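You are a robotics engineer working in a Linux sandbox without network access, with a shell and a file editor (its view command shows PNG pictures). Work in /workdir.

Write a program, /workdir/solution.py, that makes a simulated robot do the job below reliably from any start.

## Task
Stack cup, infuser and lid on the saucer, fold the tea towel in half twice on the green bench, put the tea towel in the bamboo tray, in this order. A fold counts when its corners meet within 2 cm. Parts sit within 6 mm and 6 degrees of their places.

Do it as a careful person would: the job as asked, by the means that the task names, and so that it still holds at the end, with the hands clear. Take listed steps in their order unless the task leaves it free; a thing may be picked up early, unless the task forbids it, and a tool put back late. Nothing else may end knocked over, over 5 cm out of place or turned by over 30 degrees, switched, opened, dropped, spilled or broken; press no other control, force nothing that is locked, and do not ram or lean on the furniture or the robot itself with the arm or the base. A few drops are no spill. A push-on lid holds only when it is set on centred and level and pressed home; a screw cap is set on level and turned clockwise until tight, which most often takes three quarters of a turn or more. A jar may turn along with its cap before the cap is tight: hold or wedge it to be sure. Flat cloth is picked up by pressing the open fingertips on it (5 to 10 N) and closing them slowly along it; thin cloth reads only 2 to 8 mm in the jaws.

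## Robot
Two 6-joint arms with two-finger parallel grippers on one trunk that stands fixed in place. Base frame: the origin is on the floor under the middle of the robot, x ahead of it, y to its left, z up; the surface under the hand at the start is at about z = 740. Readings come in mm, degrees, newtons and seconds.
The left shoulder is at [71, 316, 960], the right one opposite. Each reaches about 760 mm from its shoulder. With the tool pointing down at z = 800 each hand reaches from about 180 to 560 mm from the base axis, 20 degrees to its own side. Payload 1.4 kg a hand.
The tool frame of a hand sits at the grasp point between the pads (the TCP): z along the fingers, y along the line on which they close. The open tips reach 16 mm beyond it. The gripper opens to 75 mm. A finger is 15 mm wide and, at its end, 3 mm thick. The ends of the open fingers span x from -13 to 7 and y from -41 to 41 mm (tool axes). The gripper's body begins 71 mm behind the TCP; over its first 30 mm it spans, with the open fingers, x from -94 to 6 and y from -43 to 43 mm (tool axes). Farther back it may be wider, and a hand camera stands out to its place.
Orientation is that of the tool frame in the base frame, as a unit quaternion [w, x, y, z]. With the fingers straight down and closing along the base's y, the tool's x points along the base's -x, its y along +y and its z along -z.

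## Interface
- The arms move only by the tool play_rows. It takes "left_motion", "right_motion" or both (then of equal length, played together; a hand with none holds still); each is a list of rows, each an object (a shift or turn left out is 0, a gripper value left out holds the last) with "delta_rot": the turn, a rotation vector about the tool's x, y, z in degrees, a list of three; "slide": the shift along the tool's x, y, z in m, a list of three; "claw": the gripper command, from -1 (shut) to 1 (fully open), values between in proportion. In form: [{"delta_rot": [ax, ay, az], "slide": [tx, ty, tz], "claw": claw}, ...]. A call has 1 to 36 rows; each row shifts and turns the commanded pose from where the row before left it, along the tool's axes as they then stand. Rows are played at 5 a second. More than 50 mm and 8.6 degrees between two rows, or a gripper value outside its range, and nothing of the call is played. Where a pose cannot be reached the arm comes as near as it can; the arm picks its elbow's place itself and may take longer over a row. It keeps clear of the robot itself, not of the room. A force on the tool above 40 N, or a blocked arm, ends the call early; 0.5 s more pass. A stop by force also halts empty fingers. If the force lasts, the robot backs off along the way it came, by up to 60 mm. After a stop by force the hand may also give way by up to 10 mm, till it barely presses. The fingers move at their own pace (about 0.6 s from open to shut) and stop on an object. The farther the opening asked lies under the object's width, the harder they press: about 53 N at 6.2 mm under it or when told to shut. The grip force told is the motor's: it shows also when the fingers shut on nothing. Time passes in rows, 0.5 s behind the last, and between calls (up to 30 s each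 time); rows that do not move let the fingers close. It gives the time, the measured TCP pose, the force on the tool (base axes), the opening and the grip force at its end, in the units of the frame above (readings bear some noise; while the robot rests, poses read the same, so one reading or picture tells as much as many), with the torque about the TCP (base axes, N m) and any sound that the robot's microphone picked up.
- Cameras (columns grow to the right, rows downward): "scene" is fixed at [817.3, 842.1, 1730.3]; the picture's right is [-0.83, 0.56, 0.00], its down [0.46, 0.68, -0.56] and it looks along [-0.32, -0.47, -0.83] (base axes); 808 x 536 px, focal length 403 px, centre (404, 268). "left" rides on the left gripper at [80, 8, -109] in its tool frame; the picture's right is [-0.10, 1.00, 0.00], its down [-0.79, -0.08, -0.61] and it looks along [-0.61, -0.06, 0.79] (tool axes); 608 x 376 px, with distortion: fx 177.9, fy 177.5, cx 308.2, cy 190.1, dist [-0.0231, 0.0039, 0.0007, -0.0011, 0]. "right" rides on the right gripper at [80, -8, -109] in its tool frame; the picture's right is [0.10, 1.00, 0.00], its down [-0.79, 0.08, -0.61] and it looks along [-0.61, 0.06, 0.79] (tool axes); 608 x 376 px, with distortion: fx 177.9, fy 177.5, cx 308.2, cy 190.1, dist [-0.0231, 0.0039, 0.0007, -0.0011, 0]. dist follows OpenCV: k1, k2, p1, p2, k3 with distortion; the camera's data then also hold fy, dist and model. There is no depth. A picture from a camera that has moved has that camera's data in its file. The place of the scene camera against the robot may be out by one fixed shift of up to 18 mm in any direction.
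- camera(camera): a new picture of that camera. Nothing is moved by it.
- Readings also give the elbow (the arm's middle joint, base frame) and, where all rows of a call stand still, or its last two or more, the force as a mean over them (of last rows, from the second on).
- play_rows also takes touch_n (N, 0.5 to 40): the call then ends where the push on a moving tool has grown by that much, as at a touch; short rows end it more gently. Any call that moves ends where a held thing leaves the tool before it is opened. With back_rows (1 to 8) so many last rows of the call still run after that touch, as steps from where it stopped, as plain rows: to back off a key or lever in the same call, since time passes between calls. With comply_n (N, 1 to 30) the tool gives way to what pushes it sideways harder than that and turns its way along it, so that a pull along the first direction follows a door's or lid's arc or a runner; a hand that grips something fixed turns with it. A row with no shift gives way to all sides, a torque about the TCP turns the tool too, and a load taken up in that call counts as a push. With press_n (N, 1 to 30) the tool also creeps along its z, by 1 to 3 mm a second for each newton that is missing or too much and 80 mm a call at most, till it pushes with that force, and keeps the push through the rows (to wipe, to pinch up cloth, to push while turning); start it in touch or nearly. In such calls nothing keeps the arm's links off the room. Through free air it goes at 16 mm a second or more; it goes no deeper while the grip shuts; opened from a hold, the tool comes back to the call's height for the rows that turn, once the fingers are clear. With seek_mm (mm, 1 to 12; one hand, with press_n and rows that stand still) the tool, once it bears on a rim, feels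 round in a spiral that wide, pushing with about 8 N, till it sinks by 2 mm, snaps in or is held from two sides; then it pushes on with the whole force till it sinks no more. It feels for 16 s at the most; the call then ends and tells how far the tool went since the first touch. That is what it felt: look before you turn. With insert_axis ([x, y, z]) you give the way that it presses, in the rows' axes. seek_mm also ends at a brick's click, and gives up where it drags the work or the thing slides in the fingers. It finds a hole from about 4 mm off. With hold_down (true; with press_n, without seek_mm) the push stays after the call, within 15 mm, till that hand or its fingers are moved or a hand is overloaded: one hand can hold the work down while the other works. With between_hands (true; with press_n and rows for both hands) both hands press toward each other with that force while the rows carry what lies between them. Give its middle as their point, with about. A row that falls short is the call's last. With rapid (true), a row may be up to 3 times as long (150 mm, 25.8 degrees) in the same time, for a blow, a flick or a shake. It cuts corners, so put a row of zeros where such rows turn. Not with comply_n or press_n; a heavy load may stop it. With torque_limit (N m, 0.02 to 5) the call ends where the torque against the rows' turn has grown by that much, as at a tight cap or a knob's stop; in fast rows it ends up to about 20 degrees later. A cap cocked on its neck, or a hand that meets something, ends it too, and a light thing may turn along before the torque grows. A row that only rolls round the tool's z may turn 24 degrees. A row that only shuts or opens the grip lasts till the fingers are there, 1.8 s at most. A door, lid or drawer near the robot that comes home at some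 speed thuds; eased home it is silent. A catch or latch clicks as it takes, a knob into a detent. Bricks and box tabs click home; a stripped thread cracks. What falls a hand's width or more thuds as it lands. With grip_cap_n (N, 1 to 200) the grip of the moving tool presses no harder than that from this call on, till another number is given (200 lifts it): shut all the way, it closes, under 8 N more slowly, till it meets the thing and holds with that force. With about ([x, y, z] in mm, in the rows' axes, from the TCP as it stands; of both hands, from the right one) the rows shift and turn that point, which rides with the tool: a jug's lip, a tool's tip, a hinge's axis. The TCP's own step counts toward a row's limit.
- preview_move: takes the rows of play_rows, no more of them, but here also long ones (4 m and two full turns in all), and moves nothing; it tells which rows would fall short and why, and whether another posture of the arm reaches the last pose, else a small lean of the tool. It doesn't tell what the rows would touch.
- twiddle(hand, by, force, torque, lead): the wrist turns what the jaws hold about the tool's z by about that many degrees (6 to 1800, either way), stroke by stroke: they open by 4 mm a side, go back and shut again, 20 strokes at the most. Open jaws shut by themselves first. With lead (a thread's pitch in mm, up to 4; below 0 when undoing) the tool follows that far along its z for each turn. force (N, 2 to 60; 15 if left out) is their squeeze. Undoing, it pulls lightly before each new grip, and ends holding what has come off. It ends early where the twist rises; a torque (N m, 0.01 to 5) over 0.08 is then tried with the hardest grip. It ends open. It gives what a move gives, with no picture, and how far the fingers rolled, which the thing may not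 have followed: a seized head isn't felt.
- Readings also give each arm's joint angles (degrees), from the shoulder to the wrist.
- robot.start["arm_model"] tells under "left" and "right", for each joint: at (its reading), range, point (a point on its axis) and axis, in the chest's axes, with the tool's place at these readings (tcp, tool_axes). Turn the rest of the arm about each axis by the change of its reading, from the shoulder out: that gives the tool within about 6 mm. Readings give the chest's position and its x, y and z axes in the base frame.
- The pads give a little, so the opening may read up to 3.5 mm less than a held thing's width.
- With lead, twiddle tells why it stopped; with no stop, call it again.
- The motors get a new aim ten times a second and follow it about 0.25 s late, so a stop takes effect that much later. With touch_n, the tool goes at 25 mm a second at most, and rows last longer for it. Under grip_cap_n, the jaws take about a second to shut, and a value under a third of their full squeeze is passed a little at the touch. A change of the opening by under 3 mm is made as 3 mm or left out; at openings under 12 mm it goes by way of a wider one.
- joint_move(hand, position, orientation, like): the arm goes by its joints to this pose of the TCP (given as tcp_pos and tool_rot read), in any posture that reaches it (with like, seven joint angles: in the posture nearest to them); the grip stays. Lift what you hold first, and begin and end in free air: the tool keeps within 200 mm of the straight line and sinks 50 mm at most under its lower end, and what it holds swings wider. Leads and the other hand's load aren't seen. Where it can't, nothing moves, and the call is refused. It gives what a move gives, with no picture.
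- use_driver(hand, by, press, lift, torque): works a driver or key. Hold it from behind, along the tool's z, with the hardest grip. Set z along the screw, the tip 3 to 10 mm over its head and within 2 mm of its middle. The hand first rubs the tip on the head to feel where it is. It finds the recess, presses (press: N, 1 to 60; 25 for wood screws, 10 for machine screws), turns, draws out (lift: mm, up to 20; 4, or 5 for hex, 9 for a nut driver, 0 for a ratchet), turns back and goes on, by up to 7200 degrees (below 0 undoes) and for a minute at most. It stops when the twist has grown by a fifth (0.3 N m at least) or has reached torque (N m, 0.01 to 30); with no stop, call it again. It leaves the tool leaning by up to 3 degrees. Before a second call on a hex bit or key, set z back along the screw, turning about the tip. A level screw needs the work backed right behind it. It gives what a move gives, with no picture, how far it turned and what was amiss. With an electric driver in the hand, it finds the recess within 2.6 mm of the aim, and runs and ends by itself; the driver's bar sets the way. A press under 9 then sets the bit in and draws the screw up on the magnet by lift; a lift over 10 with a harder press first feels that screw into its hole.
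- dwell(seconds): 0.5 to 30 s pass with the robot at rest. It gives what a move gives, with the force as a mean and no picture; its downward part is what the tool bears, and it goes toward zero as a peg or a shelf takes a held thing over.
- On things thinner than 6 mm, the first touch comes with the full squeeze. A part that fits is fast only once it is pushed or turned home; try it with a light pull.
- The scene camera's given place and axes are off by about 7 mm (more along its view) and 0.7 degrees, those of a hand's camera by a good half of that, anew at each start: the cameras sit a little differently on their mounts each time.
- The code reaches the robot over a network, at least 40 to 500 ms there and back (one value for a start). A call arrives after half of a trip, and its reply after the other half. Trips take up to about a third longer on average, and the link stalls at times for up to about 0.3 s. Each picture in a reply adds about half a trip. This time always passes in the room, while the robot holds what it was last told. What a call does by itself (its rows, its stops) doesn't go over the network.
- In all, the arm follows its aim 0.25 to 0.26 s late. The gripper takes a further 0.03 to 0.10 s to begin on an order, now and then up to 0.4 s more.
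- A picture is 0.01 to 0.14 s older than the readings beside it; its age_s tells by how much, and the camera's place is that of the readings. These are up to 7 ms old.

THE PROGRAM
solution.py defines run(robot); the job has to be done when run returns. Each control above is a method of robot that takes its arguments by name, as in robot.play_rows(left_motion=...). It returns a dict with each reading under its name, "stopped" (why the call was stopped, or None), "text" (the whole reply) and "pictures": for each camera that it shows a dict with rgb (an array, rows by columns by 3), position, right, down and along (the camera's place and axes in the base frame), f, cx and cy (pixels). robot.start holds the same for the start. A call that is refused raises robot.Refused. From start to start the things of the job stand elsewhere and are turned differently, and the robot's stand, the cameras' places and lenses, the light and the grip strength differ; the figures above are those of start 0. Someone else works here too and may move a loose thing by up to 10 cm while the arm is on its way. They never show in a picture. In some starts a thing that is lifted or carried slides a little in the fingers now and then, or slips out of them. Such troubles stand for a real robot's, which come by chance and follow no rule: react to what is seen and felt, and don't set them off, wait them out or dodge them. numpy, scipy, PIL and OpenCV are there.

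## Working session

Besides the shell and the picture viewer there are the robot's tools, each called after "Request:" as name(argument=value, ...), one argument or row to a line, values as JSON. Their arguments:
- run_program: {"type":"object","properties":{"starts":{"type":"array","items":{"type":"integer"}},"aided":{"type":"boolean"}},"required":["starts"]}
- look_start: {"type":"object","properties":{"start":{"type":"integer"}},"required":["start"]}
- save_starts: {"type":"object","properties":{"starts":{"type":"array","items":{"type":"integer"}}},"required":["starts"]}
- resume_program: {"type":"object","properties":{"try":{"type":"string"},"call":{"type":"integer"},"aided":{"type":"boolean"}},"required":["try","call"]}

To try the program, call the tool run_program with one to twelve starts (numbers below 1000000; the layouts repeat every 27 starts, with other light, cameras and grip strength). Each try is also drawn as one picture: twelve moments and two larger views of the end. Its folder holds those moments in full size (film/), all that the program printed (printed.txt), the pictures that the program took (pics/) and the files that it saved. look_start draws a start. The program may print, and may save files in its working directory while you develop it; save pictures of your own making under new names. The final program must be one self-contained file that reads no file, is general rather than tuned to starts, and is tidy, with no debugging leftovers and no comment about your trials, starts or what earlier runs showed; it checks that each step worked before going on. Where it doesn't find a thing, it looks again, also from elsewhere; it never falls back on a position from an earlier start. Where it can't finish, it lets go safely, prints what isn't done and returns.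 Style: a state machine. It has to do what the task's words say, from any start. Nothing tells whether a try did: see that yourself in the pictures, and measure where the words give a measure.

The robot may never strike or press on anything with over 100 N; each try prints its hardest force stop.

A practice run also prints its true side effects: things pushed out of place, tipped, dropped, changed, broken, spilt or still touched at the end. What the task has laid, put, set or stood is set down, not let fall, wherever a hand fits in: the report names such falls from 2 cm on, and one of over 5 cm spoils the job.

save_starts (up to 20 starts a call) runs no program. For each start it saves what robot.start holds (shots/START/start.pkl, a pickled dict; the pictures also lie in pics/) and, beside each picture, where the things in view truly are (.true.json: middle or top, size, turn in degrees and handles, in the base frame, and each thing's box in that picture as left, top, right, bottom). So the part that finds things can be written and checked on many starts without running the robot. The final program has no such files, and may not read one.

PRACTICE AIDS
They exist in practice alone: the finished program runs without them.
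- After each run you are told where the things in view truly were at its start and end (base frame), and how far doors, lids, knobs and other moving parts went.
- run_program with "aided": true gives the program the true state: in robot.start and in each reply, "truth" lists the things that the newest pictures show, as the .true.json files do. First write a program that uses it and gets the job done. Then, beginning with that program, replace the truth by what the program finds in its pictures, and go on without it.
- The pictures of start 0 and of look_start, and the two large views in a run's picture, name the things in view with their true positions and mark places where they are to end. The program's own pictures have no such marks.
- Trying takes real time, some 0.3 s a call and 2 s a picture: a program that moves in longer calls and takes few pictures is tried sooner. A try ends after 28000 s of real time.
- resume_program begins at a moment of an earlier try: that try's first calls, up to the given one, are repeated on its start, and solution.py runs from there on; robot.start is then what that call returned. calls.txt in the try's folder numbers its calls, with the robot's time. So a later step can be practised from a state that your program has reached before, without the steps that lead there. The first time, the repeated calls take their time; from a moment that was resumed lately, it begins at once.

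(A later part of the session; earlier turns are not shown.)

```bash
cd /workdir; cat src/g_towel.py
```

```text
# ---------------------------------------------------------------------------- folding

Fold = namedtuple("Fold", "axis way apart trail widths")
FOLDS = (Fold(towards(0), towards(-90), 15.0, {"left": 22.0, "right": 8.0}, (0.8, 9.0)),
         Fold(towards(90), towards(0), 0.0, {"left": 30.0, "right": 30.0}, (2.8, 12.0)))
Pinch = namedtuple("Pinch", "ahead left yaw tilt")
PINCH_OPENING = 48.0
PRESS = 7.0
NEAREST_HEM, SPINE_Y = 294.0, -105.0
TRAY_HEIGHT = 30.0
BITE, BITE_HEIGHT, DIAGONAL = 48.0, 7.0, -55.0
LAYING = ((1, 72, 1, 30, 0), (1, 48, 1, -2, 0.2), (0.545, 45, 0.72, 0, 0.5), (0.28, 42, 0.38, 0, 0.8),
          (0, 52, 0, 16, 1), (0, 35, 0, 7, 1), (0, 0, 0, 6, 1))
LEANS = sorted((0.4 * abs(about) + abs(across) + 1e-3 * (about ** 2 + across ** 2), about, across)
               for about in range(-60, 61, 5) for across in range(-30, 31, 5))
SKEWS = sorted((0.5 * tilt + abs(yaw) + 3 * abs(lean), tilt, yaw, lean) for tilt in range(0, 17, 2)
               for yaw in range(-18, 19, 3) for lean in range(-6, 7, 2))


def on_tips(point, height, R):
    """The tool's pose with its fingertips so high over a place."""
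    return Pose(at(point, height) - TIP * R[:, 2], R)


def tips(pose):
    return pose.apply([0, 0, TIP])


def raised(poses, height):
    return {hand: pose.shifted(height * UP) for hand, pose in poses.items()}


def direct(poses):
    return {hand: [pose] for hand, pose in poses.items()}


class Folder:
    """Folds the towel with both hands: each fold is lifted by its crease and laid down."""

    def __init__(self, body, stacker):
        self.body, self.stacker = body, stacker
        self.towel = self.tray = self.size = None
        self.folds = 0

    @property
    def fold(self):
        return FOLDS[self.folds]

    @property
    def near_hem(self):
        """How near the towel may lie: on the bench, and with room for a hand beside the trunk."""
        return max(self.body.calibration.bench.p[0] - BENCH_HALF[0] + 15, NEAREST_HEM)

    @property
    def lane(self):
        """From where to where the bench is free between the tray and the saucer."""
        return self.tray.corners[:, 1].max(), self.stacker.where[SAUCER].p[1] - SAUCER.radius

    def blocks(self):
        if self.tray is None:
            return self.stacker.blocks()
        half = np.ptp(self.tray.corners, axis=0)[:2] / 2
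        return self.stacker.blocks() + [Block(self.tray.middle, half, 0.0, BENCH_Z + TRAY_HEIGHT)]

    def look(self, *names):
        pictures = [self.body.look(name) for name in names or (*HANDS, "scene")]
        for part, pose in self.stacker.where.items():
            part.hide(pictures, pose)
        return pictures

    def find(self, pictures):
        bench = self.body.calibration.bench
        towel = Outline.find(pictures, bench, "cloth", 1.0, "blue")
        if towel is None:
            raise Trouble("the towel is not to be seen")
        self.towel = towel
        note("towel", towel)

    def survey(self):
        """Find the towel and the tray from above."""
        bench = self.body.calibration.bench
        middle = bench.p if self.towel is None else self.towel.middle
        goals = {hand: self.reaching(hand, [310, middle[1] + 210 * SIDE[hand]], 220,
                                     pointing_down(-15 * SIDE[hand]), towards(0))[1]
                 for hand in HANDS}
        self.body.travel(goals, self.blocks(), PINCH_OPENING)
        pictures = self.look()
        self.find(pictures)
        self.tray = Outline.find(pictures, self.body.calibration.bench, "wood", TRAY_HEIGHT)
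        if self.tray is None:
            raise Trouble("the tray is not to be seen")
        note("tray", self.tray)
        if not self.folds:
            self.size = np.array([self.towel.depths.mean(), self.towel.widths.mean()])

    def reaching(self, hand, point, height, R, axis):
        """The pose in reach that is nearest to the one wished, and how far it differs.

        It leans about the given axis rather than across it."""
        for cost, about, across in LEANS:
            pose = on_tips(point, height, turn(about * axis) @ turn(across * np.cross(axis, UP)) @ R)
            if self.body.reaches(hand, pose):
                return cost, pose
        raise Trouble(f"a place is out of the {hand} hand's reach")

    def press(self, poses):
        """Set the open fingertips on the cloth. Returns the options that keep them pressed."""
        body = self.body
        body.lead(direct(raised(poses, 12)))
        body.settle(raised(poses, 10))
        body.move(direct(raised(poses, 4)), speed=40)
        down = unit(sum(-UP @ pose.R for pose in poses.values()))
        pressing = {"press_n": PRESS, "insert_axis": down.tolist()}
        body.play({hand: [{}] * 6 for hand in poses}, **pressing)
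        note("pressed", *(body.pose(hand).p - pose.p for hand, pose in poses.items()))
        return pressing

    def rise(self, height, hands=HANDS):
        self.body.move({hand: [self.body.pose(hand).shifted(height * UP)] for hand in hands})

    def shift_needed(self):
        """How the spread towel has to move for both hands to get at its middle line."""
        towel, (right, left) = self.towel, self.lane
        shift = self.near_hem - towel.point(-1, 0)[0]
        half = np.ptp(towel.corners[:, 1]) / 2 + 10
        aside = max(0, right + half - towel.middle[1]) - max(0, towel.middle[1] + half - left)
        return np.array([shift + 8 * np.sign(shift), aside, 0.0]) * (not -35 < shift < 7)

    def slide(self, shift):
        """Draw the towel over the bench, with the fingertips pressed on its leading side."""
        body, ahead = self.body, 0.8 * np.sign(shift[0])
        for tilt in range(0, 46, 3):
            poses = {}
            for hand in HANDS:
                point = self.towel.point(ahead, 0.6 * SIDE[hand])
                poses[hand] = on_tips(point, 0, pointing_down(bearing(hand, point), tilt))
            if all(body.reaches(hand, pose.shifted(way), 20) for hand, pose in poses.items()
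                   for way in (0 * UP, 50 * UP, shift, shift + 50 * UP)):
                break
        note("slide", shift, tilt)
        body.travel(raised(poses, 50), self.blocks(), PINCH_OPENING)
        pressing = self.press(poses)
        body.move({hand: [body.pose(hand).shifted(share * shift) for share in (0.5, 1)]
                   for hand in HANDS}, speed=50, **pressing)
        note("slid", *(body.pose(hand).p - pose.p for hand, pose in poses.items()))
        self.rise(50)

    def pinch_choices(self):
        """The ways to share the ends of the next crease between the hands."""
        if self.folds:
            width = self.towel.widths.mean()
            return [{"left": Pinch(0, 1 - 70 / width, -90, 22),
                     "right": Pinch(0, 50 / width - 1, 90, 22)}]
        share = 1 - 70 / self.size[0]
        return [{near: Pinch(-share, 0, 0, 25), far: Pinch(share, 0, 0, 32)}
                for near, far in (HANDS, HANDS[::-1])]

    def pinch_pose(self, hand, pinch):
        """The pose in reach that comes nearest to a pinch, and how far it differs."""
        point = self.towel.point(pinch.ahead, pinch.left)
        for cost, tilt, yaw, lean in SKEWS:
            pose = on_tips(point, 0, pointing_down(self.towel.yaw + pinch.yaw + yaw,
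                                                   pinch.tilt + tilt, lean))
            if self.body.reaches(hand, pose):
                note("skew", hand, tilt, yaw, lean)
                return cost, pose
        raise Trouble(f"the towel is out of the {hand} hand's reach")

    def laying(self, poses):
        """The hands' ways from a pinch: up till the towel hangs free, then down in an arc that
        lays both its halves out. Returns how far they differ from the ones wished, too."""
        fold, (right, left) = self.fold, self.lane
        hang = abs(fold.way[:2]) @ self.size / 2 - 19
        middle = sum(map(tips, poses.values())) / 2
        if self.folds:
            end = np.array([self.near_hem + 40 + hang, middle[1], 0])
        else:
            spine = max(right + 36, min(SPINE_Y, left - hang - 116))
            end = np.array([self.near_hem + self.size[0] / 2, spine, 0])
        stations = [(end - (share * hang + run) * fold.way, rest * hang + height, 1, trail)
                    for share, run, rest, height, trail in LAYING]
        stations[:0] = (middle, 60, 0, 0), (0.7 * middle + 0.3 * stations[0][0], hang - 10, 0.5, 0)
        costs, paths = [], {hand: [] for hand in HANDS}
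        for place, height, turned, trail in stations:
            spin = rot_z(-turned * self.towel.yaw)
            axis = spin @ rot_z(self.towel.yaw) @ fold.axis
            for hand, pose in poses.items():
                offset = spin @ (tips(pose) - middle)
                lean = turn((trail * fold.trail[hand] - (1 - trail) * SIDE[hand] * fold.apart) * axis)
                cost, pose = self.reaching(hand, place + offset + 1.5 * unit(offset), height,
                                           lean @ spin @ pose.R, axis)
                costs.append(cost)
                paths[hand].append(pose)
        note("laying", costs)
        return np.mean(costs), paths

    def plan_fold(self):
        """The easiest pinches that the hands can take and fold by, with their poses."""
        body, plans = self.body, []
        for pinches in self.pinch_choices():
            try:
                costs, poses = zip(*(self.pinch_pose(hand, pinches[hand]) for hand in HANDS))
                poses = dict(zip(HANDS, poses))
                cost, paths = self.laying(poses)
            except Trouble:
                continue
            ways = [[poses[hand]] + paths[hand] for hand in HANDS]
            room = min(room_for(hand, pose, PINCH_OPENING, self.blocks())
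                       for hand, way in zip(HANDS, ways) for pose in way)
            between = min(map(room_between, *ways))
            note("plan", pinches["left"].ahead, costs, cost, room, between)
            cost += sum(costs) + 5 * max(0, -room) + 5 * max(0, -20 - between)
            cost += 10 * (pinches["left"].ahead > 0)
            plans.append((cost, pinches, poses, paths))
        for _, pinches, poses, paths in sorted(plans, key=lambda plan: plan[0]):
            hovers = {hand: self.reaching(hand, tips(pose) + [0, 45 * SIDE[hand], 0], 85, pose.R,
                                          self.fold.axis)[1] for hand, pose in poses.items()}
            if body.can({hand: swing(hand, body.pose(hand), hovers[hand], 6, 6) + [poses[hand]]
                         + paths[hand] for hand in HANDS}):
                return pinches, poses, hovers
            note("REFUSED", pinches["left"].ahead)
        raise Trouble("the hands can't get at the towel's middle")

    def pinch(self):
        """Pinch up both ends of the next crease, each where its own hand sees the middle."""
        body = self.body
        pinches, poses, hovers = self.plan_fold()
        body.travel(hovers, self.blocks(), PINCH_OPENING)
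        was, pictures = self.towel, self.look()
        self.find(pictures)
        if norm(self.towel.corners - was.corners).max() > 25:
            raise Trouble("the towel is not where it was")
        for hand, picture in zip(HANDS, pictures):
            seen = self.towel.fit([picture], "cloth", 1.0, 4.0)
            poses[hand] = on_tips(seen.point(*pinches[hand][:2]), 0, poses[hand].R)
            note("aim", hand, tips(poses[hand]), tips(poses[hand]) - self.towel.point(*pinches[hand][:2]))
        pressing = self.press(poses)
        body.grip(HANDS, 0, 10.0, **pressing)
        way = rot_z(self.towel.yaw) @ self.fold.way
        drawn = self.towel.corners - 19 * np.sign((self.towel.corners - self.towel.middle) @ way)[:, None] * way
        seen = Outline(drawn).fit(self.look(), "cloth", 1.0, 12.0)
        lopsided = [2 * (tips(body.pose(hand)) - seen.point(*pinches[hand][:2])) @ way for hand in HANDS]
        note("PINCHED", [body.opening(hand) for hand in HANDS], lopsided, seen)
        low, high = self.fold.widths
        if not all(low < body.opening(hand) < high for hand in HANDS):
            body.grip(HANDS, PINCH_OPENING, 10.0, **pressing)
            self.rise(60)
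            raise Trouble("the pinch did not take the towel")
        return poses

    def lay(self, poses):
        """Lift the pinched towel, lay it down folded and let go."""
        body, fold = self.body, self.fold
        paths = self.laying({hand: on_tips(tips(body.pose(hand)), 0, pose.R)
                             for hand, pose in poses.items()})[1]
        body.lead({hand: path[:3] for hand, path in paths.items()}, speed=120)
        note("top", [body.opening(hand) for hand in HANDS])
        body.lead({hand: path[3:-2] for hand, path in paths.items()}, speed=120)
        body.lead({hand: path[-2:] for hand, path in paths.items()}, speed=70)
        note("down", *(tips(body.pose(hand)) for hand in HANDS))
        body.grip(HANDS, 26)
        body.move({hand: [body.pose(hand).shifted(10 * fold.way - 45 * body.pose(hand).R[:, 2])]
                   for hand in HANDS}, speed=150)
        self.folds += 1

    def bite_pose(self, inner, out, R, opening):
        """The tool's pose with one fingertip on top of the towel and the other beside it."""
        lean = turn(min(20, heading([opening + 3, BITE_HEIGHT])) * np.cross(UP, out))
        return on_tips(inner, BITE_HEIGHT, lean @ R).shifted(opening / 2 * lean @ out)

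    def bite(self):
        """Take the corner where the free corners meet, so that no layer can slide.

        One fingertip pins the layers, and the other sweeps the corner up against it."""
        body, hand = self.body, "right"
        out = -towards(self.towel.yaw + DIAGONAL)
        R = pointing_down(heading(out) - 90)
        inner = self.towel.corners[3] - BITE * out
        R = self.reaching(hand, inner + BITE / 2 * out, 30, R, out)[1].R
        aside = self.reaching("left", [400, self.towel.middle[1] + 330], 200,
                              pointing_down(-60, 15), towards(0))[1]
        body.travel({"left": aside, hand: self.bite_pose(inner, out, R, BITE + 16).shifted(75 * UP)},
                    self.blocks(), BITE + 16)
        was, pictures = self.towel, self.look()
        self.find(pictures)
        if norm(self.towel.corners - was.corners).max() > 25:
            raise Trouble("the towel is not where it was")
        inner = self.towel.fit(pictures[1:2], "cloth", 5.0, 4.0).corners[3] - BITE * out
        note("bite at", inner + BITE * out, self.towel.corners[3])
        self.press({hand: self.bite_pose(inner, out, R, BITE + 16).shifted(2 * UP)})
        for _ in range(5):
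            widths = np.linspace(body.opening(hand), 0, 1 + max(2, int(body.opening(hand) / 4)))
            poses = [self.bite_pose(inner, out, R, max(width, 6)) for width in widths]
            rows = list(map(row, poses, poses[1:], widths[1:])) + [{}] * 2
            if not body.play({hand: rows}, press_n=PRESS,
                             insert_axis=(-UP @ body.pose(hand).R).tolist()):
                break
        note("!BITTEN", body.opening(hand))
        return inner, out, R

    def put_in_tray(self, inner, out, R):
        """Lift the towel by its corner, and lay it out along the tray's diagonal."""
        body, hand = self.body, "right"
        about = wrap(self.tray.yaw - self.towel.yaw - 90)
        way = rot_z(about) @ out
        end = self.tray.middle + (norm(self.size) / 4 - 2 - BITE) * way

        def pose(point, height, turned):
            spin = rot_z(turned * about)
            return self.reaching(hand, point, height, spin @ R, spin @ np.cross(UP, out))[1]

        lifted, over = inner - 130 * out, end - 255 * way
        body.lead({hand: [pose(inner, 60, 0), pose(inner - 50 * out, 160, 0), pose(lifted, 285, 0)]},
                  speed=120)
        note("hang", body.opening(hand))
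        body.lead({hand: [pose((lifted + over) / 2, 285, 0.5), pose(over, 285, 1)]}, speed=120)
        note("over", body.opening(hand))
        body.lead({hand: [pose(end - run * way, height, 1) for run, height in (
            (245, 245), (190, 220), (100, 160), (35, 85), (8, 35), (0, 18))]}, speed=100)
        note("!laid", body.opening(hand))
        body.grip([hand], 40, 8.0)
        last = body.pose(hand)
        body.move({hand: [last.shifted(-50 * last.R[:, 2]), last.shifted(150 * UP - 80 * way)]},
                  speed=120)
        note("!END")
```

```bash
cd /workdir; cat src/e_body.py
```

```text
# ---------------------------------------------------------------------------- moving and looking

ROW_TIME = 0.2
ROWS_PER_CALL = 36
JOINT_SPEED = 55.0


class Trouble(Exception):
    """A step did not go as planned."""


class Block(namedtuple("Block", "middle half rounding top")):
    """Something to keep clear of: a box with rounded sides that reaches up to a height."""

    def gaps(self, some):
        aside = norm(np.maximum(abs(some[:, :2] - self.middle[:2]) - self.half, 0)) - self.rounding
        above = some[:, 2] - self.top
        outside = np.hypot(np.maximum(aside, 0), np.maximum(above, 0))
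        return outside + np.minimum(np.maximum(aside, above), 0) - some[:, 3]


BENCH_BLOCK = Block(np.zeros(2), 5000.0, 0.0, BENCH_Z)
TRUNK_BLOCKS = [Block(BEAM.mean(0), np.ptp(BEAM, axis=0)[:2] / 2, 0.0, BEAM[:, 2].max()),
                *(Block(SHOULDER[hand], 0.0, 52.0, 1000.0) for hand in HANDS)]


def room_for(hand, pose, opening, blocks, fingers=True):
    """How far the hand and its wrist keep from the trunk and from these blocks."""
    some = balls(hand, pose, opening)[0 if fingers else 2 * len(FINGER_BALLS):TOOL_BALLS + 3]
    return min(block.gaps(some).min() for block in blocks + TRUNK_BLOCKS)


def room_between(left, right):
    """How far the arms keep from each other with their tools at these poses."""
    some, others = balls("left", left, 0.0)[:, None], balls("right", right, 0.0)
    return (norm(some[..., :3] - others[:, :3]) - some[..., 3] - others[:, 3]).min()


def swing(hand, start, goal, arch, count):
    """Poses on the way from start to goal by the joints, with the arm raised midway by arch."""
    q0, q1 = inverse(hand, start)[0], inverse(hand, goal)[0]
    path = []
    for t in np.linspace(0, 1, count + 1)[1:-1]:
        lift = arch * np.sin(np.pi * t) ** 0.7 * np.array([0, -1, 0, 0.5, 0, 0])
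        q = np.clip(q0 + (q1 - q0) * t + lift, JOINT_LOW + 3, JOINT_HIGH - 3)
        path.append(forward(hand, q)[0])
    return path + [goal]


def claw(opening):
    return float(np.clip(2 * opening / FULL_OPENING - 1, -1, 1))


def row(start, end, opening=None):
    """The row that leads from one pose to the next."""
    step = start.inverse() @ end
    grip = {} if opening is None else {"claw": claw(opening)}
    return {"slide": (step.p / 1000).tolist(), "delta_rot": turn_of(step.R).tolist(), **grip}


def camera_pose(data):
    u, _, v = np.linalg.svd(np.c_[data["right"], data["down"], data["along"]])
    return Pose(np.array(data["position"], float), u @ v)


class Body:
    """Both arms and all cameras, spoken to in the corrected frame."""

    def __init__(self, robot):
        self.robot, self.state = robot, robot.start
        self.chroma = {}
        pictures = robot.start["pictures"]
        scene = Picture(pictures["scene"], camera_pose(pictures["scene"]))
        scene.hide_beam()
        self.calibration = Calibration(find_bench(scene))
        for name in ("scene",) + HANDS:
            self.develop(name, pictures[name])

    def read(self, hand):
        w, x, y, z = self.state[hand + "_tool_rot"]
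        return Pose(np.array(self.state[hand + "_tcp_pos"], float),
                    Rotation.from_quat([x, y, z, w]).as_matrix())

    def pose(self, hand):
        return self.calibration.true_pose(hand, self.read(hand))

    def opening(self, hand):
        return self.state[hand + "_width"]

    def reaches(self, hand, pose, spare=8.0):
        return in_reach(hand, pose, spare - 25) and in_reach(
            hand, self.calibration.read_pose(hand, pose), spare)

    def look(self, name):
        return self.develop(name, self.robot.camera(camera=name)["pictures"][name])

    def develop(self, name, data):
        """Make a Picture of a camera's data, and learn from it where that camera is."""
        calibration, read = self.calibration, camera_pose(data)
        if name != "scene":
            read = Pose(self.read(name).p, read.R @ CAMERA_MOUNT[name].R.T)
        pose = calibration.camera(name, read)(calibration.x[calibration.PART[name]])
        picture = Picture(data, pose, self.chroma.get(name))
        self.chroma[name] = picture.bench_chroma
        if name != "scene":
            if self.opening(name) > FULL_OPENING - 2 and not calibration.knows_mount(name):
                calibration.fit_fingers(name, picture, self.opening(name))
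            picture.hide_hand(calibration.mount(name), self.opening(name))
        picture.hide_beam()
        for hand in HANDS:
            if hand != name:
                picture.hide_balls(balls(hand, self.pose(hand), self.opening(hand)))
        calibration.fit_bench(name, read, picture)
        return picture

    def play(self, rows, **options):
        """Play rows of equal length for one hand or both. Returns why they stopped early."""
        for first in range(0, len(next(iter(rows.values()))), ROWS_PER_CALL):
            motions = {hand + "_motion": some[first:first + ROWS_PER_CALL]
                       for hand, some in rows.items()}
            self.state = self.robot.play_rows(**motions, **options)
            if self.state["stopped"]:
                return self.state["stopped"]
            if "out of reach" in self.state["text"]:
                return "out of reach"
        return None

    def reads(self, paths):
        """The paths as the arms would read them, each from where its hand stands."""
        return {hand: [self.read(hand)] + [self.calibration.read_pose(hand, pose) for pose in path]
                for hand, path in paths.items()}

    def can(self, paths):
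        """Whether the robot would get through these waypoints without meeting itself."""
        motions = {hand + "_motion": [row(a, b) for a, b in zip(poses, poses[1:])]
                   for hand, poses in self.reads(paths).items()}
        return "fall short" not in self.robot.preview_move(**motions)["text"]

    def move(self, paths, speed=200.0, spin=38.0, opening=None, **options):
        """Lead the hands through their waypoints, in step with each other."""
        reads = self.reads(paths)
        twists = {hand: np.array([a.twist_to(b) for a, b in zip(poses, poses[1:])])
                  for hand, poses in reads.items()}
        seconds = 1e-3
        for hand, poses in reads.items():
            joints = np.diff([inverse(hand, pose)[0] for pose in poses], axis=0)
            seconds = np.maximum(seconds, np.max([norm(twists[hand][:, :3]) / speed,
                                                  norm(twists[hand][:, 3:]) / spin,
                                                  abs(joints).max(1) / JOINT_SPEED], axis=0))
        clock = np.r_[0, np.cumsum(seconds)]
        ticks = np.linspace(0, clock[-1], 1 + int(np.ceil(clock[-1] / ROW_TIME)))
        progress = np.interp(ticks, clock, np.arange(len(clock)))
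        legs = np.minimum(progress.astype(int), len(seconds) - 1)
        rows = {}
        for hand, poses in reads.items():
            steps = [poses[k].nudged((t - k) * twists[hand][k]) for t, k in zip(progress, legs)]
            rows[hand] = [row(a, b, opening) for a, b in zip(steps, steps[1:])]
        return self.play(rows, **options)

    def lead(self, paths, **options):
        """Move, and take an early stop for trouble."""
        stopped = self.move(paths, **options)
        if stopped:
            raise Trouble(f"the arm stopped ({stopped})")

    def settle(self, goals, tolerance=1.0, tries=3):
        """Work off what sag and friction have left between the hands and their goals."""
        for _ in range(tries):
            off = {hand: [goal] for hand, goal in goals.items()
                   if norm(self.pose(hand).p - goal.p) > tolerance}
            if not off or self.move(off, speed=60.0):
                return

    def travel(self, goals, blocks, opening=None):
        """Swing empty hands to their goals, in an arch that is as high as it has to be."""
        blocks = blocks + [BENCH_BLOCK]
        for arch in (0, 6, 12, 20, 30, 42):
            paths = {hand: swing(hand, self.pose(hand), goal, arch, 12)
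                     for hand, goal in goals.items()}
            for hand, path in paths.items():
                room = [room_for(hand, pose, self.opening(hand), blocks)
                        for pose in [self.pose(hand)] + path]
                if min(room) < min(25, room[0] - 2, room[-1] - 2):
                    break
            else:
                if self.can(paths):
                    return self.lead(paths, opening=opening)
        raise Trouble("no free way for the arm")

    def grip(self, hands, opening, pace=12.0, **options):
        """Open or shut the fingers by so many mm a row."""
        for _ in range(5):
            count = max(2, int(max(abs(self.opening(hand) - opening) for hand in hands) / pace))
            rows = {hand: [{"claw": claw(width), "delta_rot": [0, 0, 0.02 * (-1) ** k]} for k, width
                           in enumerate(np.linspace(self.opening(hand), opening, count + 1)[1:])]
                    + [{}] * 2 for hand in hands}
            if not self.play(rows, **options):
                return
```

```bash
cd /workdir; cat src/f_stack.py; cat src/d_outlines.py
```

```text
# ---------------------------------------------------------------------------- stacking

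Grip = namedtuple("Grip", "radius depth opening release widths")
GRIPS = {CUP: Grip(34.0, 22.0, 30.0, 17.0, (0.8, 11.0)),
         INFUSER: Grip(0.0, 9.0, 67.0, 11.0, (51.0, 66.0)),
         LID: Grip(0.0, 14.5, 45.0, 19.0, (10.0, 20.0))}
FINGERTIP = np.array([[7.0, 0, TIP], [-8.0, 0, TIP]])
HOVER = 60.0
BORNE_OUT = 0.5
SWINGS = (0, 15, -15, 30, -30, 50, -50, 70, -70, 90, -90)


def grip_pose(part, yaw, tilt, side):
    """The tool's pose on a part that stands at the origin: on its middle, or on its rim."""
    grip, R = GRIPS[part], pointing_down(yaw, tilt)
    lowest = (FINGERTIP @ R.T)[:, 2].min()
    middle = R @ [-1.5 - 0.15 * grip.depth, 0, TIP - 0.5 * grip.depth]
    return Pose(np.r_[side * grip.radius * R[:2, 1] - middle[:2],
                      part.height - grip.depth - lowest], R)


class Stacker:
    """Finds the parts of the tea set and sets them on each other with the left hand."""

    hand = "left"

    def __init__(self, body):
        self.body = body
        self.where = {}
        self.handle = 0.0
        self.stacked = 1
        self.held = self.taken_at = None

    @property
    def part(self):
        return STACK[self.stacked]

    @property
    def base(self):
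        return STACK[self.stacked - 1]

    def blocks(self, *but):
        """The parts as things to keep clear of."""
        blocks = [Block(pose.p, 0.0, part.radius, pose.p[2] + part.height)
                  for part, pose in self.where.items() if part not in but]
        if CUP in self.where and CUP not in but:
            cup = self.where[CUP].p
            blocks.append(Block(cup + 50 * towards(self.handle), 0.0, 17.0, cup[2] + 62))
        return blocks

    def find_all(self, pictures):
        """Find the stack so far and the loose parts."""
        plan = Plan(self.body.calibration.bench.p, BENCH_HALF - 15, 5.0)
        places = plan.xy.reshape(-1, 2)
        for part in (SAUCER, CUP, LID, INFUSER):
            if part in STACK[1:self.stacked]:
                pose = upright(at(self.where[SAUCER].p, part.seat))
            else:
                pose, likeness = part.search(pictures, places)
                if likeness < 0.35:
                    raise Trouble(f"the {part.name} is not to be seen")
                pose = part.fit(pictures, pose, 8, 1, 0.1)[0]
                places = places[norm(places - pose.p[:2]) > part.radius + 20]
            self.where[part] = pose
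            part.hide(pictures, pose)
            if part is CUP and self.stacked == 1:
                self.handle = find_handle(pictures, pose)

    def measure(self, part, picture, sideways, upward, tilt=1.0):
        """Fit a standing part near where it was, past the others. Returns the pose found."""
        was, eye = self.where[part], picture.pose.p
        for other, pose in self.where.items():
            aside = norm(pose.p[:2] - was.p[:2]) > 25
            if norm(pose.p - eye) < norm(was.p - eye) if aside else other.seat > part.seat:
                other.hide([picture], pose)
        pose, share = part.fit([picture], was, sideways, upward, tilt)
        note("measure", part.name, share, pose.p - was.p, slant(pose))
        if share < BORNE_OUT:
            raise Trouble(f"the {part.name} is not where it was")
        self.where[part] = upright(pose.p)
        return pose

    def strain(self, tool, rise, opening):
        """How awkward it is to take a pose and to rise from it; infinite where it can't be done."""
        poses = [tool, tool.shifted(rise * UP)]
        if not all(in_reach(self.hand, pose, 3.0) for pose in poses):
            return np.inf
        others = self.blocks(self.part, *STACK[:self.stacked])
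        room = min(room_for(self.hand, tool, opening, others) + 4, room_for(
            self.hand, tool, opening, self.blocks(self.part) + [BENCH_BLOCK], fingers=False))
        if room < 5:
            return np.inf
        stretch = max(inverse(self.hand, pose)[1] for pose in poses)
        q = inverse(self.hand, tool)[0]
        return 2 * max(0, 30 - room) + max(0, stretch + 35) + 0.1 * (abs(q[4] - 90) + abs(q[5]))

    def ways_to_seat(self, held):
        """Poses of the part in its seat, turned so that the hand gets there; the best first."""
        seat = self.where[self.base].p + (self.part.seat - self.base.seat) * UP
        yaw = bearing(self.hand, seat) - heading(held.inverse().R[:, 1]) + 90
        poses = [Pose(seat, rot_z(yaw + more)) for more in SWINGS]
        ways = [(self.strain(pose @ held.inverse(), self.part.entry + 30, GRIPS[self.part].opening),
                 pose) for pose in poses]
        return sorted(ways, key=lambda way: way[0])

    def choose_grip(self):
        """The tool's pose on the part with which both taking it and seating it come easiest."""
        part, foot = self.part, self.where[self.part]
        choices = []
        for tilt in range(0, 67, 3):
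            for side in (1, -1) if part is CUP else (0,):
                seating = self.ways_to_seat(grip_pose(part, 0, tilt, side).inverse())[0][0]
                for more in SWINGS if np.isfinite(seating) else ():
                    yaw = bearing(self.hand, foot.p) + more
                    if part is not CUP or abs(wrap(yaw + 90 * side - self.handle)) > 65:
                        grip = grip_pose(part, yaw, tilt, side)
                        taking = self.strain(foot @ grip, HOVER, GRIPS[part].opening)
                        choices.append((taking + seating + 0.6 * tilt, grip, (tilt, more, side)))
        choices.sort(key=lambda choice: choice[0])
        for strain, grip, what in choices[:12]:
            tool = foot @ grip
            if np.isfinite(strain) and self.body.can({self.hand: swing(
                    self.hand, self.body.pose(self.hand), tool.shifted(HOVER * UP), 20, 8) + [tool]}):
                note("grip", part.name, what, strain)
                return grip
        raise Trouble(f"the {part.name} is out of reach")

    def take(self):
        """Grip the next part and lift it a little."""
        body, hand, part = self.body, self.hand, self.part
        grip, tool = GRIPS[part], self.choose_grip()

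        def over(height):
            return (self.where[part] @ tool).shifted(height * UP)

        body.travel({hand: over(HOVER)}, self.blocks(), grip.opening)
        self.measure(part, body.look(hand), 18, 5)
        body.lead({hand: [over(grip.depth + 10)]}, speed=80)
        self.measure(part, body.look(hand), 6, 3)
        body.settle({hand: over(grip.depth + 5)})
        body.lead({hand: [over(2)]}, speed=40)
        self.measure(part, body.look(hand), 4, 3)
        body.settle({hand: over(0)}, 1.0, 3)
        note("at grip", body.pose(hand).p - over(0).p)
        body.grip([hand], 0, 6.0)
        self.taken_at = self.where[part]
        self.held = body.pose(hand).inverse() @ self.taken_at
        note("closed", body.opening(hand), body.pose(hand).p - over(0).p)
        self.check_grip()
        stacked = norm(self.taken_at.p[:2] - self.where[self.base].p[:2]) < 25
        body.lead({hand: [body.pose(hand).shifted((25 + stacked * part.entry) * UP)]}, speed=60)
        self.see_held()

    def check_grip(self):
        low, high = GRIPS[self.part].widths
        if not low < self.body.opening(self.hand) < high:
            raise Trouble(f"the {self.part.name} is not in the grip")

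    def see_held(self):
        """Measure how the part sits in the hand, in which it may have slid or swung."""
        self.check_grip()
        picture = self.body.look(self.hand)
        tool, pad = self.body.pose(self.hand), upright([0, 0, TIP - 6])
        fits = []
        for angle in (0, 4, -4, 8, -8, 14, -14):
            swung = tool @ Pose(pad.p, rot_y(angle)) @ pad.inverse() @ self.held
            pose, share = self.part.fit([picture], swung, 5, 8, 4)
            fits.append((share - 0.004 * abs(angle), pose))
        share, pose = max(fits, key=lambda fit: fit[0])
        note("held", self.part.name, share, (tool @ self.held).twist_to(pose), slant(pose))
        if share < 0.8 * BORNE_OUT:
            raise Trouble(f"the {self.part.name} has shifted in the grip")
        self.held, self.where[self.part] = tool.inverse() @ pose, pose
        return picture

    def carrying(self, goal, height):
        """The part's poses on its way to a goal: level at this height, then up beside the goal."""
        start = self.body.pose(self.hand) @ self.held
        way = goal.p[:2] - start.p[:2]
        share = np.clip(1 - (self.part.radius + SAUCER.radius) / (norm(way) + 1e-6), 0, 1)
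        beside, top = start.p[:2] + share * way, max(height, goal.p[2] - BENCH_Z)
        low = [at(start.p, height), at(beside, height)] if share else []
        corners = np.array([start.p, *low, at(beside, top), at(goal.p, top), goal.p])
        along = np.r_[0, np.cumsum(norm(np.diff(corners, axis=0)) + 1e-3)]
        marks = np.unique(np.r_[along, np.linspace(0, along[-1], 14)])[1:]
        spin = start.twist_to(goal)[3:]
        return [Pose(np.array([np.interp(mark, along, column) for column in corners.T]),
                     turn(spin * mark / along[-1]) @ start.R) for mark in marks]

    def carry(self, goals):
        """Bring the part to the first of these poses it can reach, no higher than it has to."""
        hand, part, others = self.hand, self.part, self.blocks(self.part)
        skirt = rings((65 if part is CUP else part.radius, 0), (0, 0), step=6)
        for goal in goals:
            for height in (25, 45, 75, 95, 115):
                feet = self.carrying(goal, height)
                path = [foot @ self.held.inverse() for foot in feet]
                load = np.vstack([np.c_[foot.apply(skirt), np.zeros(len(skirt))] for foot in feet])
                if (all(block.gaps(load).min() > 7 for block in others)
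                        and all(in_reach(hand, pose, 0.0) for pose in path)
                        and min(room_for(hand, pose, self.body.opening(hand), others)
                                for pose in path) > 5 and self.body.can({hand: path})):
                    note("carry", height)
                    self.body.lead({hand: path}, speed=130, spin=30)
                    return goal
        raise Trouble(f"no free way for the {part.name}")

    def seat(self):
        """Carry the held part to the stack, line it up, lower it and let go."""
        body, hand, part, base = self.body, self.hand, self.part, self.base
        ways = [pose.shifted((part.entry + 22) * UP)
                for strain, pose in self.ways_to_seat(self.held)[:5] if np.isfinite(strain)]
        turned = self.carry(ways).R

        def over(height):
            foot = self.where[base].p + (part.seat - base.seat + height) * UP
            return Pose(foot, turned) @ self.held.inverse()

        self.measure(base, self.see_held(), 12, 4)
        for _ in range(4):
            body.lead({hand: [over(part.entry + 5)]}, speed=50)
            body.settle({hand: over(part.entry + 5)}, 1.0, 2)
            self.measure(base, self.see_held(), 4, 2)
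            off = over(part.entry + 5).p - body.pose(hand).p
            note("off", off)
            if norm(off[:2]) < 1.2:
                break
        for height in (*np.linspace(part.entry, 1, 2 + int(part.entry / 20)), -2.5):
            body.move({hand: [over(height)]}, speed=30)
            note("down", body.pose(hand).p - over(0).p, body.state[hand + "_wrist_force"])
        self.see_held()
        note("before release", self.where[part].p - self.where[base].p)
        self.let_go()
        self.stacked += 1

    def let_go(self):
        """Open the fingers and draw them up and clear."""
        body, hand, part = self.body, self.hand, self.part
        foot = body.pose(hand) @ self.held
        self.where[part], self.held = upright(foot.p), None
        if part is CUP:
            self.handle += heading(foot.R[:, 0])
        body.grip([hand], body.opening(hand) + GRIPS[part].release, 5.0)
        body.move({hand: [body.pose(hand).shifted(50 * UP)]}, speed=60)

    def put_back(self):
        """Set the held part down where it was taken, or else where it is, and let go."""
        body, hand = self.body, self.hand
        if (body.pose(hand) @ self.held).p[2] > self.taken_at.p[2] + 10:
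            try:
                self.carry([self.taken_at.shifted(22 * UP)])
            except Trouble as trouble:
                print(trouble)
            drop = (body.pose(hand) @ self.held).p[2] - BENCH_Z + 3
            body.move({hand: [body.pose(hand).shifted(-drop * UP)]}, speed=25, touch_n=8)
        self.let_go()

    def sits_well(self):
        """Whether the topmost part sits level, centred and fully down."""
        part, picture = self.base, self.body.look(self.hand)
        pose = self.measure(part, picture, 8, 6, 6)
        off = pose.p - self.measure(SAUCER, picture, 8, 4).p - part.seat * UP
        note("SEATED", part.name, off, slant(pose))
        return norm(off[:2]) < 4.5 and off[2] < 3.5 and slant(pose) < 4.5

    def follow_stack(self, pictures):
        """Find the saucer anew, and with it what stands on it."""
        for part in STACK[self.stacked:]:
            part.hide(pictures, self.where[part])
        places = Plan(self.where[SAUCER].p, (130, 130), 4.0).xy.reshape(-1, 2)
        pose, likeness = SAUCER.search(pictures, places)
        if likeness < 0.3:
            raise Trouble("the saucer is not to be seen")
        pose = SAUCER.fit(pictures, pose, 8, 1, 0.1)[0]
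        for part in STACK[:self.stacked]:
            self.where[part] = upright(at(pose.p, part.seat))


# ---------------------------------------------------------------------------- the towel and the tray

class Outline:
    """A flat thing with four corners: near right, far right, far left, near left."""

    def __init__(self, corners):
        self.corners = corners
        self.middle = corners.mean(0)
        self.depths = norm(corners[[1, 2]] - corners[[0, 3]])
        self.widths = norm(corners[[3, 2]] - corners[[0, 1]])
        self.ahead = unit(np.cross(corners[2] + corners[3] - corners[0] - corners[1], UP)
                          + corners[1] + corners[2] - corners[0] - corners[3])
        self.yaw = heading(self.ahead)

    @classmethod
    def find(cls, pictures, bench, colour, thickness, mark=None):
        """The largest patch of a colour on the bench, if need be near pixels of a second one."""
        plan = Plan(bench.p, BENCH_HALF - 4, 4.0)
        patch = plan.mean(pictures, colour, thickness / 2) > 0.5
        if mark:
            marks = cv2.blur(plan.mean(pictures, mark, thickness / 2), (13, 13))
            patch &= marks > 0.12
        patch = cv2.morphologyEx(patch.astype(np.uint8), cv2.MORPH_CLOSE, np.ones((3, 3)))
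        patch = cv2.morphologyEx(patch, cv2.MORPH_OPEN, np.ones((7, 7)))
        _, labels, stats, _ = cv2.connectedComponentsWithStats(patch)
        areas = stats[1:, cv2.CC_STAT_AREA] * plan.cell ** 2
        if not (areas > 8000).any():
            return None
        box = cv2.boxPoints(cv2.minAreaRect(
            plan.xy[labels == 1 + np.argmax(areas)].astype(np.float32)))
        order = np.argsort([wrap(heading(corner - box.mean(0))) for corner in box])
        corners = np.array([at(corner, 0) for corner in box[order]])
        turns = [cls(np.roll(corners, k, axis=0)) for k in range(4)]
        return min(turns, key=lambda turned: abs(turned.yaw)).fit(pictures, colour, thickness, 12)

    def fit(self, pictures, colour, thickness, spread):
        """The outline, with corners that may be off by about so much, refined on its edges."""
        steps = np.linspace(0.08, 0.92, 22)[:, None, None]
        shares = ((1 - steps) * np.eye(4) + steps * np.roll(np.eye(4), 1, axis=1)).reshape(-1, 4)
        sides = np.tile(np.roll(self.corners, -1, axis=0) - self.corners, (len(steps), 1))

        def moved(shifts):
            return self.corners + np.c_[shifts.reshape(4, 2), np.zeros(4)]

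        def rim(picture, shifts):
            points = shares @ moved(shifts)
            averted = np.cross(sides, picture.pose.p - points)[:, 2] > 0
            return points + thickness * averted[:, None] * UP

        def residuals(shifts):
            return np.concatenate([
                ((picture.project(rim(picture, shifts)[rows]) - pixels) * normal).sum(1)
                for picture, (rows, pixels, normal) in zip(pictures, found)])

        shifts = np.zeros(8)
        for reach, scale in ((8, 3.0), (5, 1.5), (3, 1.0)):
            found = [picture.edges(rim(picture, shifts), rim(picture, shifts) + unit(sides), reach,
                                   getattr(picture, colour)) for picture in pictures]
            if sum(len(edges[0]) for edges in found) < 15:
                break
            shifts = robust_fit(residuals, shifts, 0, np.eye(8) / spread ** 2, scale)[0]
        return Outline(moved(shifts))

    def point(self, ahead, left):
        """The point so far ahead of and to the left of the middle, by shares of the half sides."""
        weights = np.prod(1 + rectangle([ahead, left])[:, :2], axis=1) / 4
        return weights @ self.corners
```

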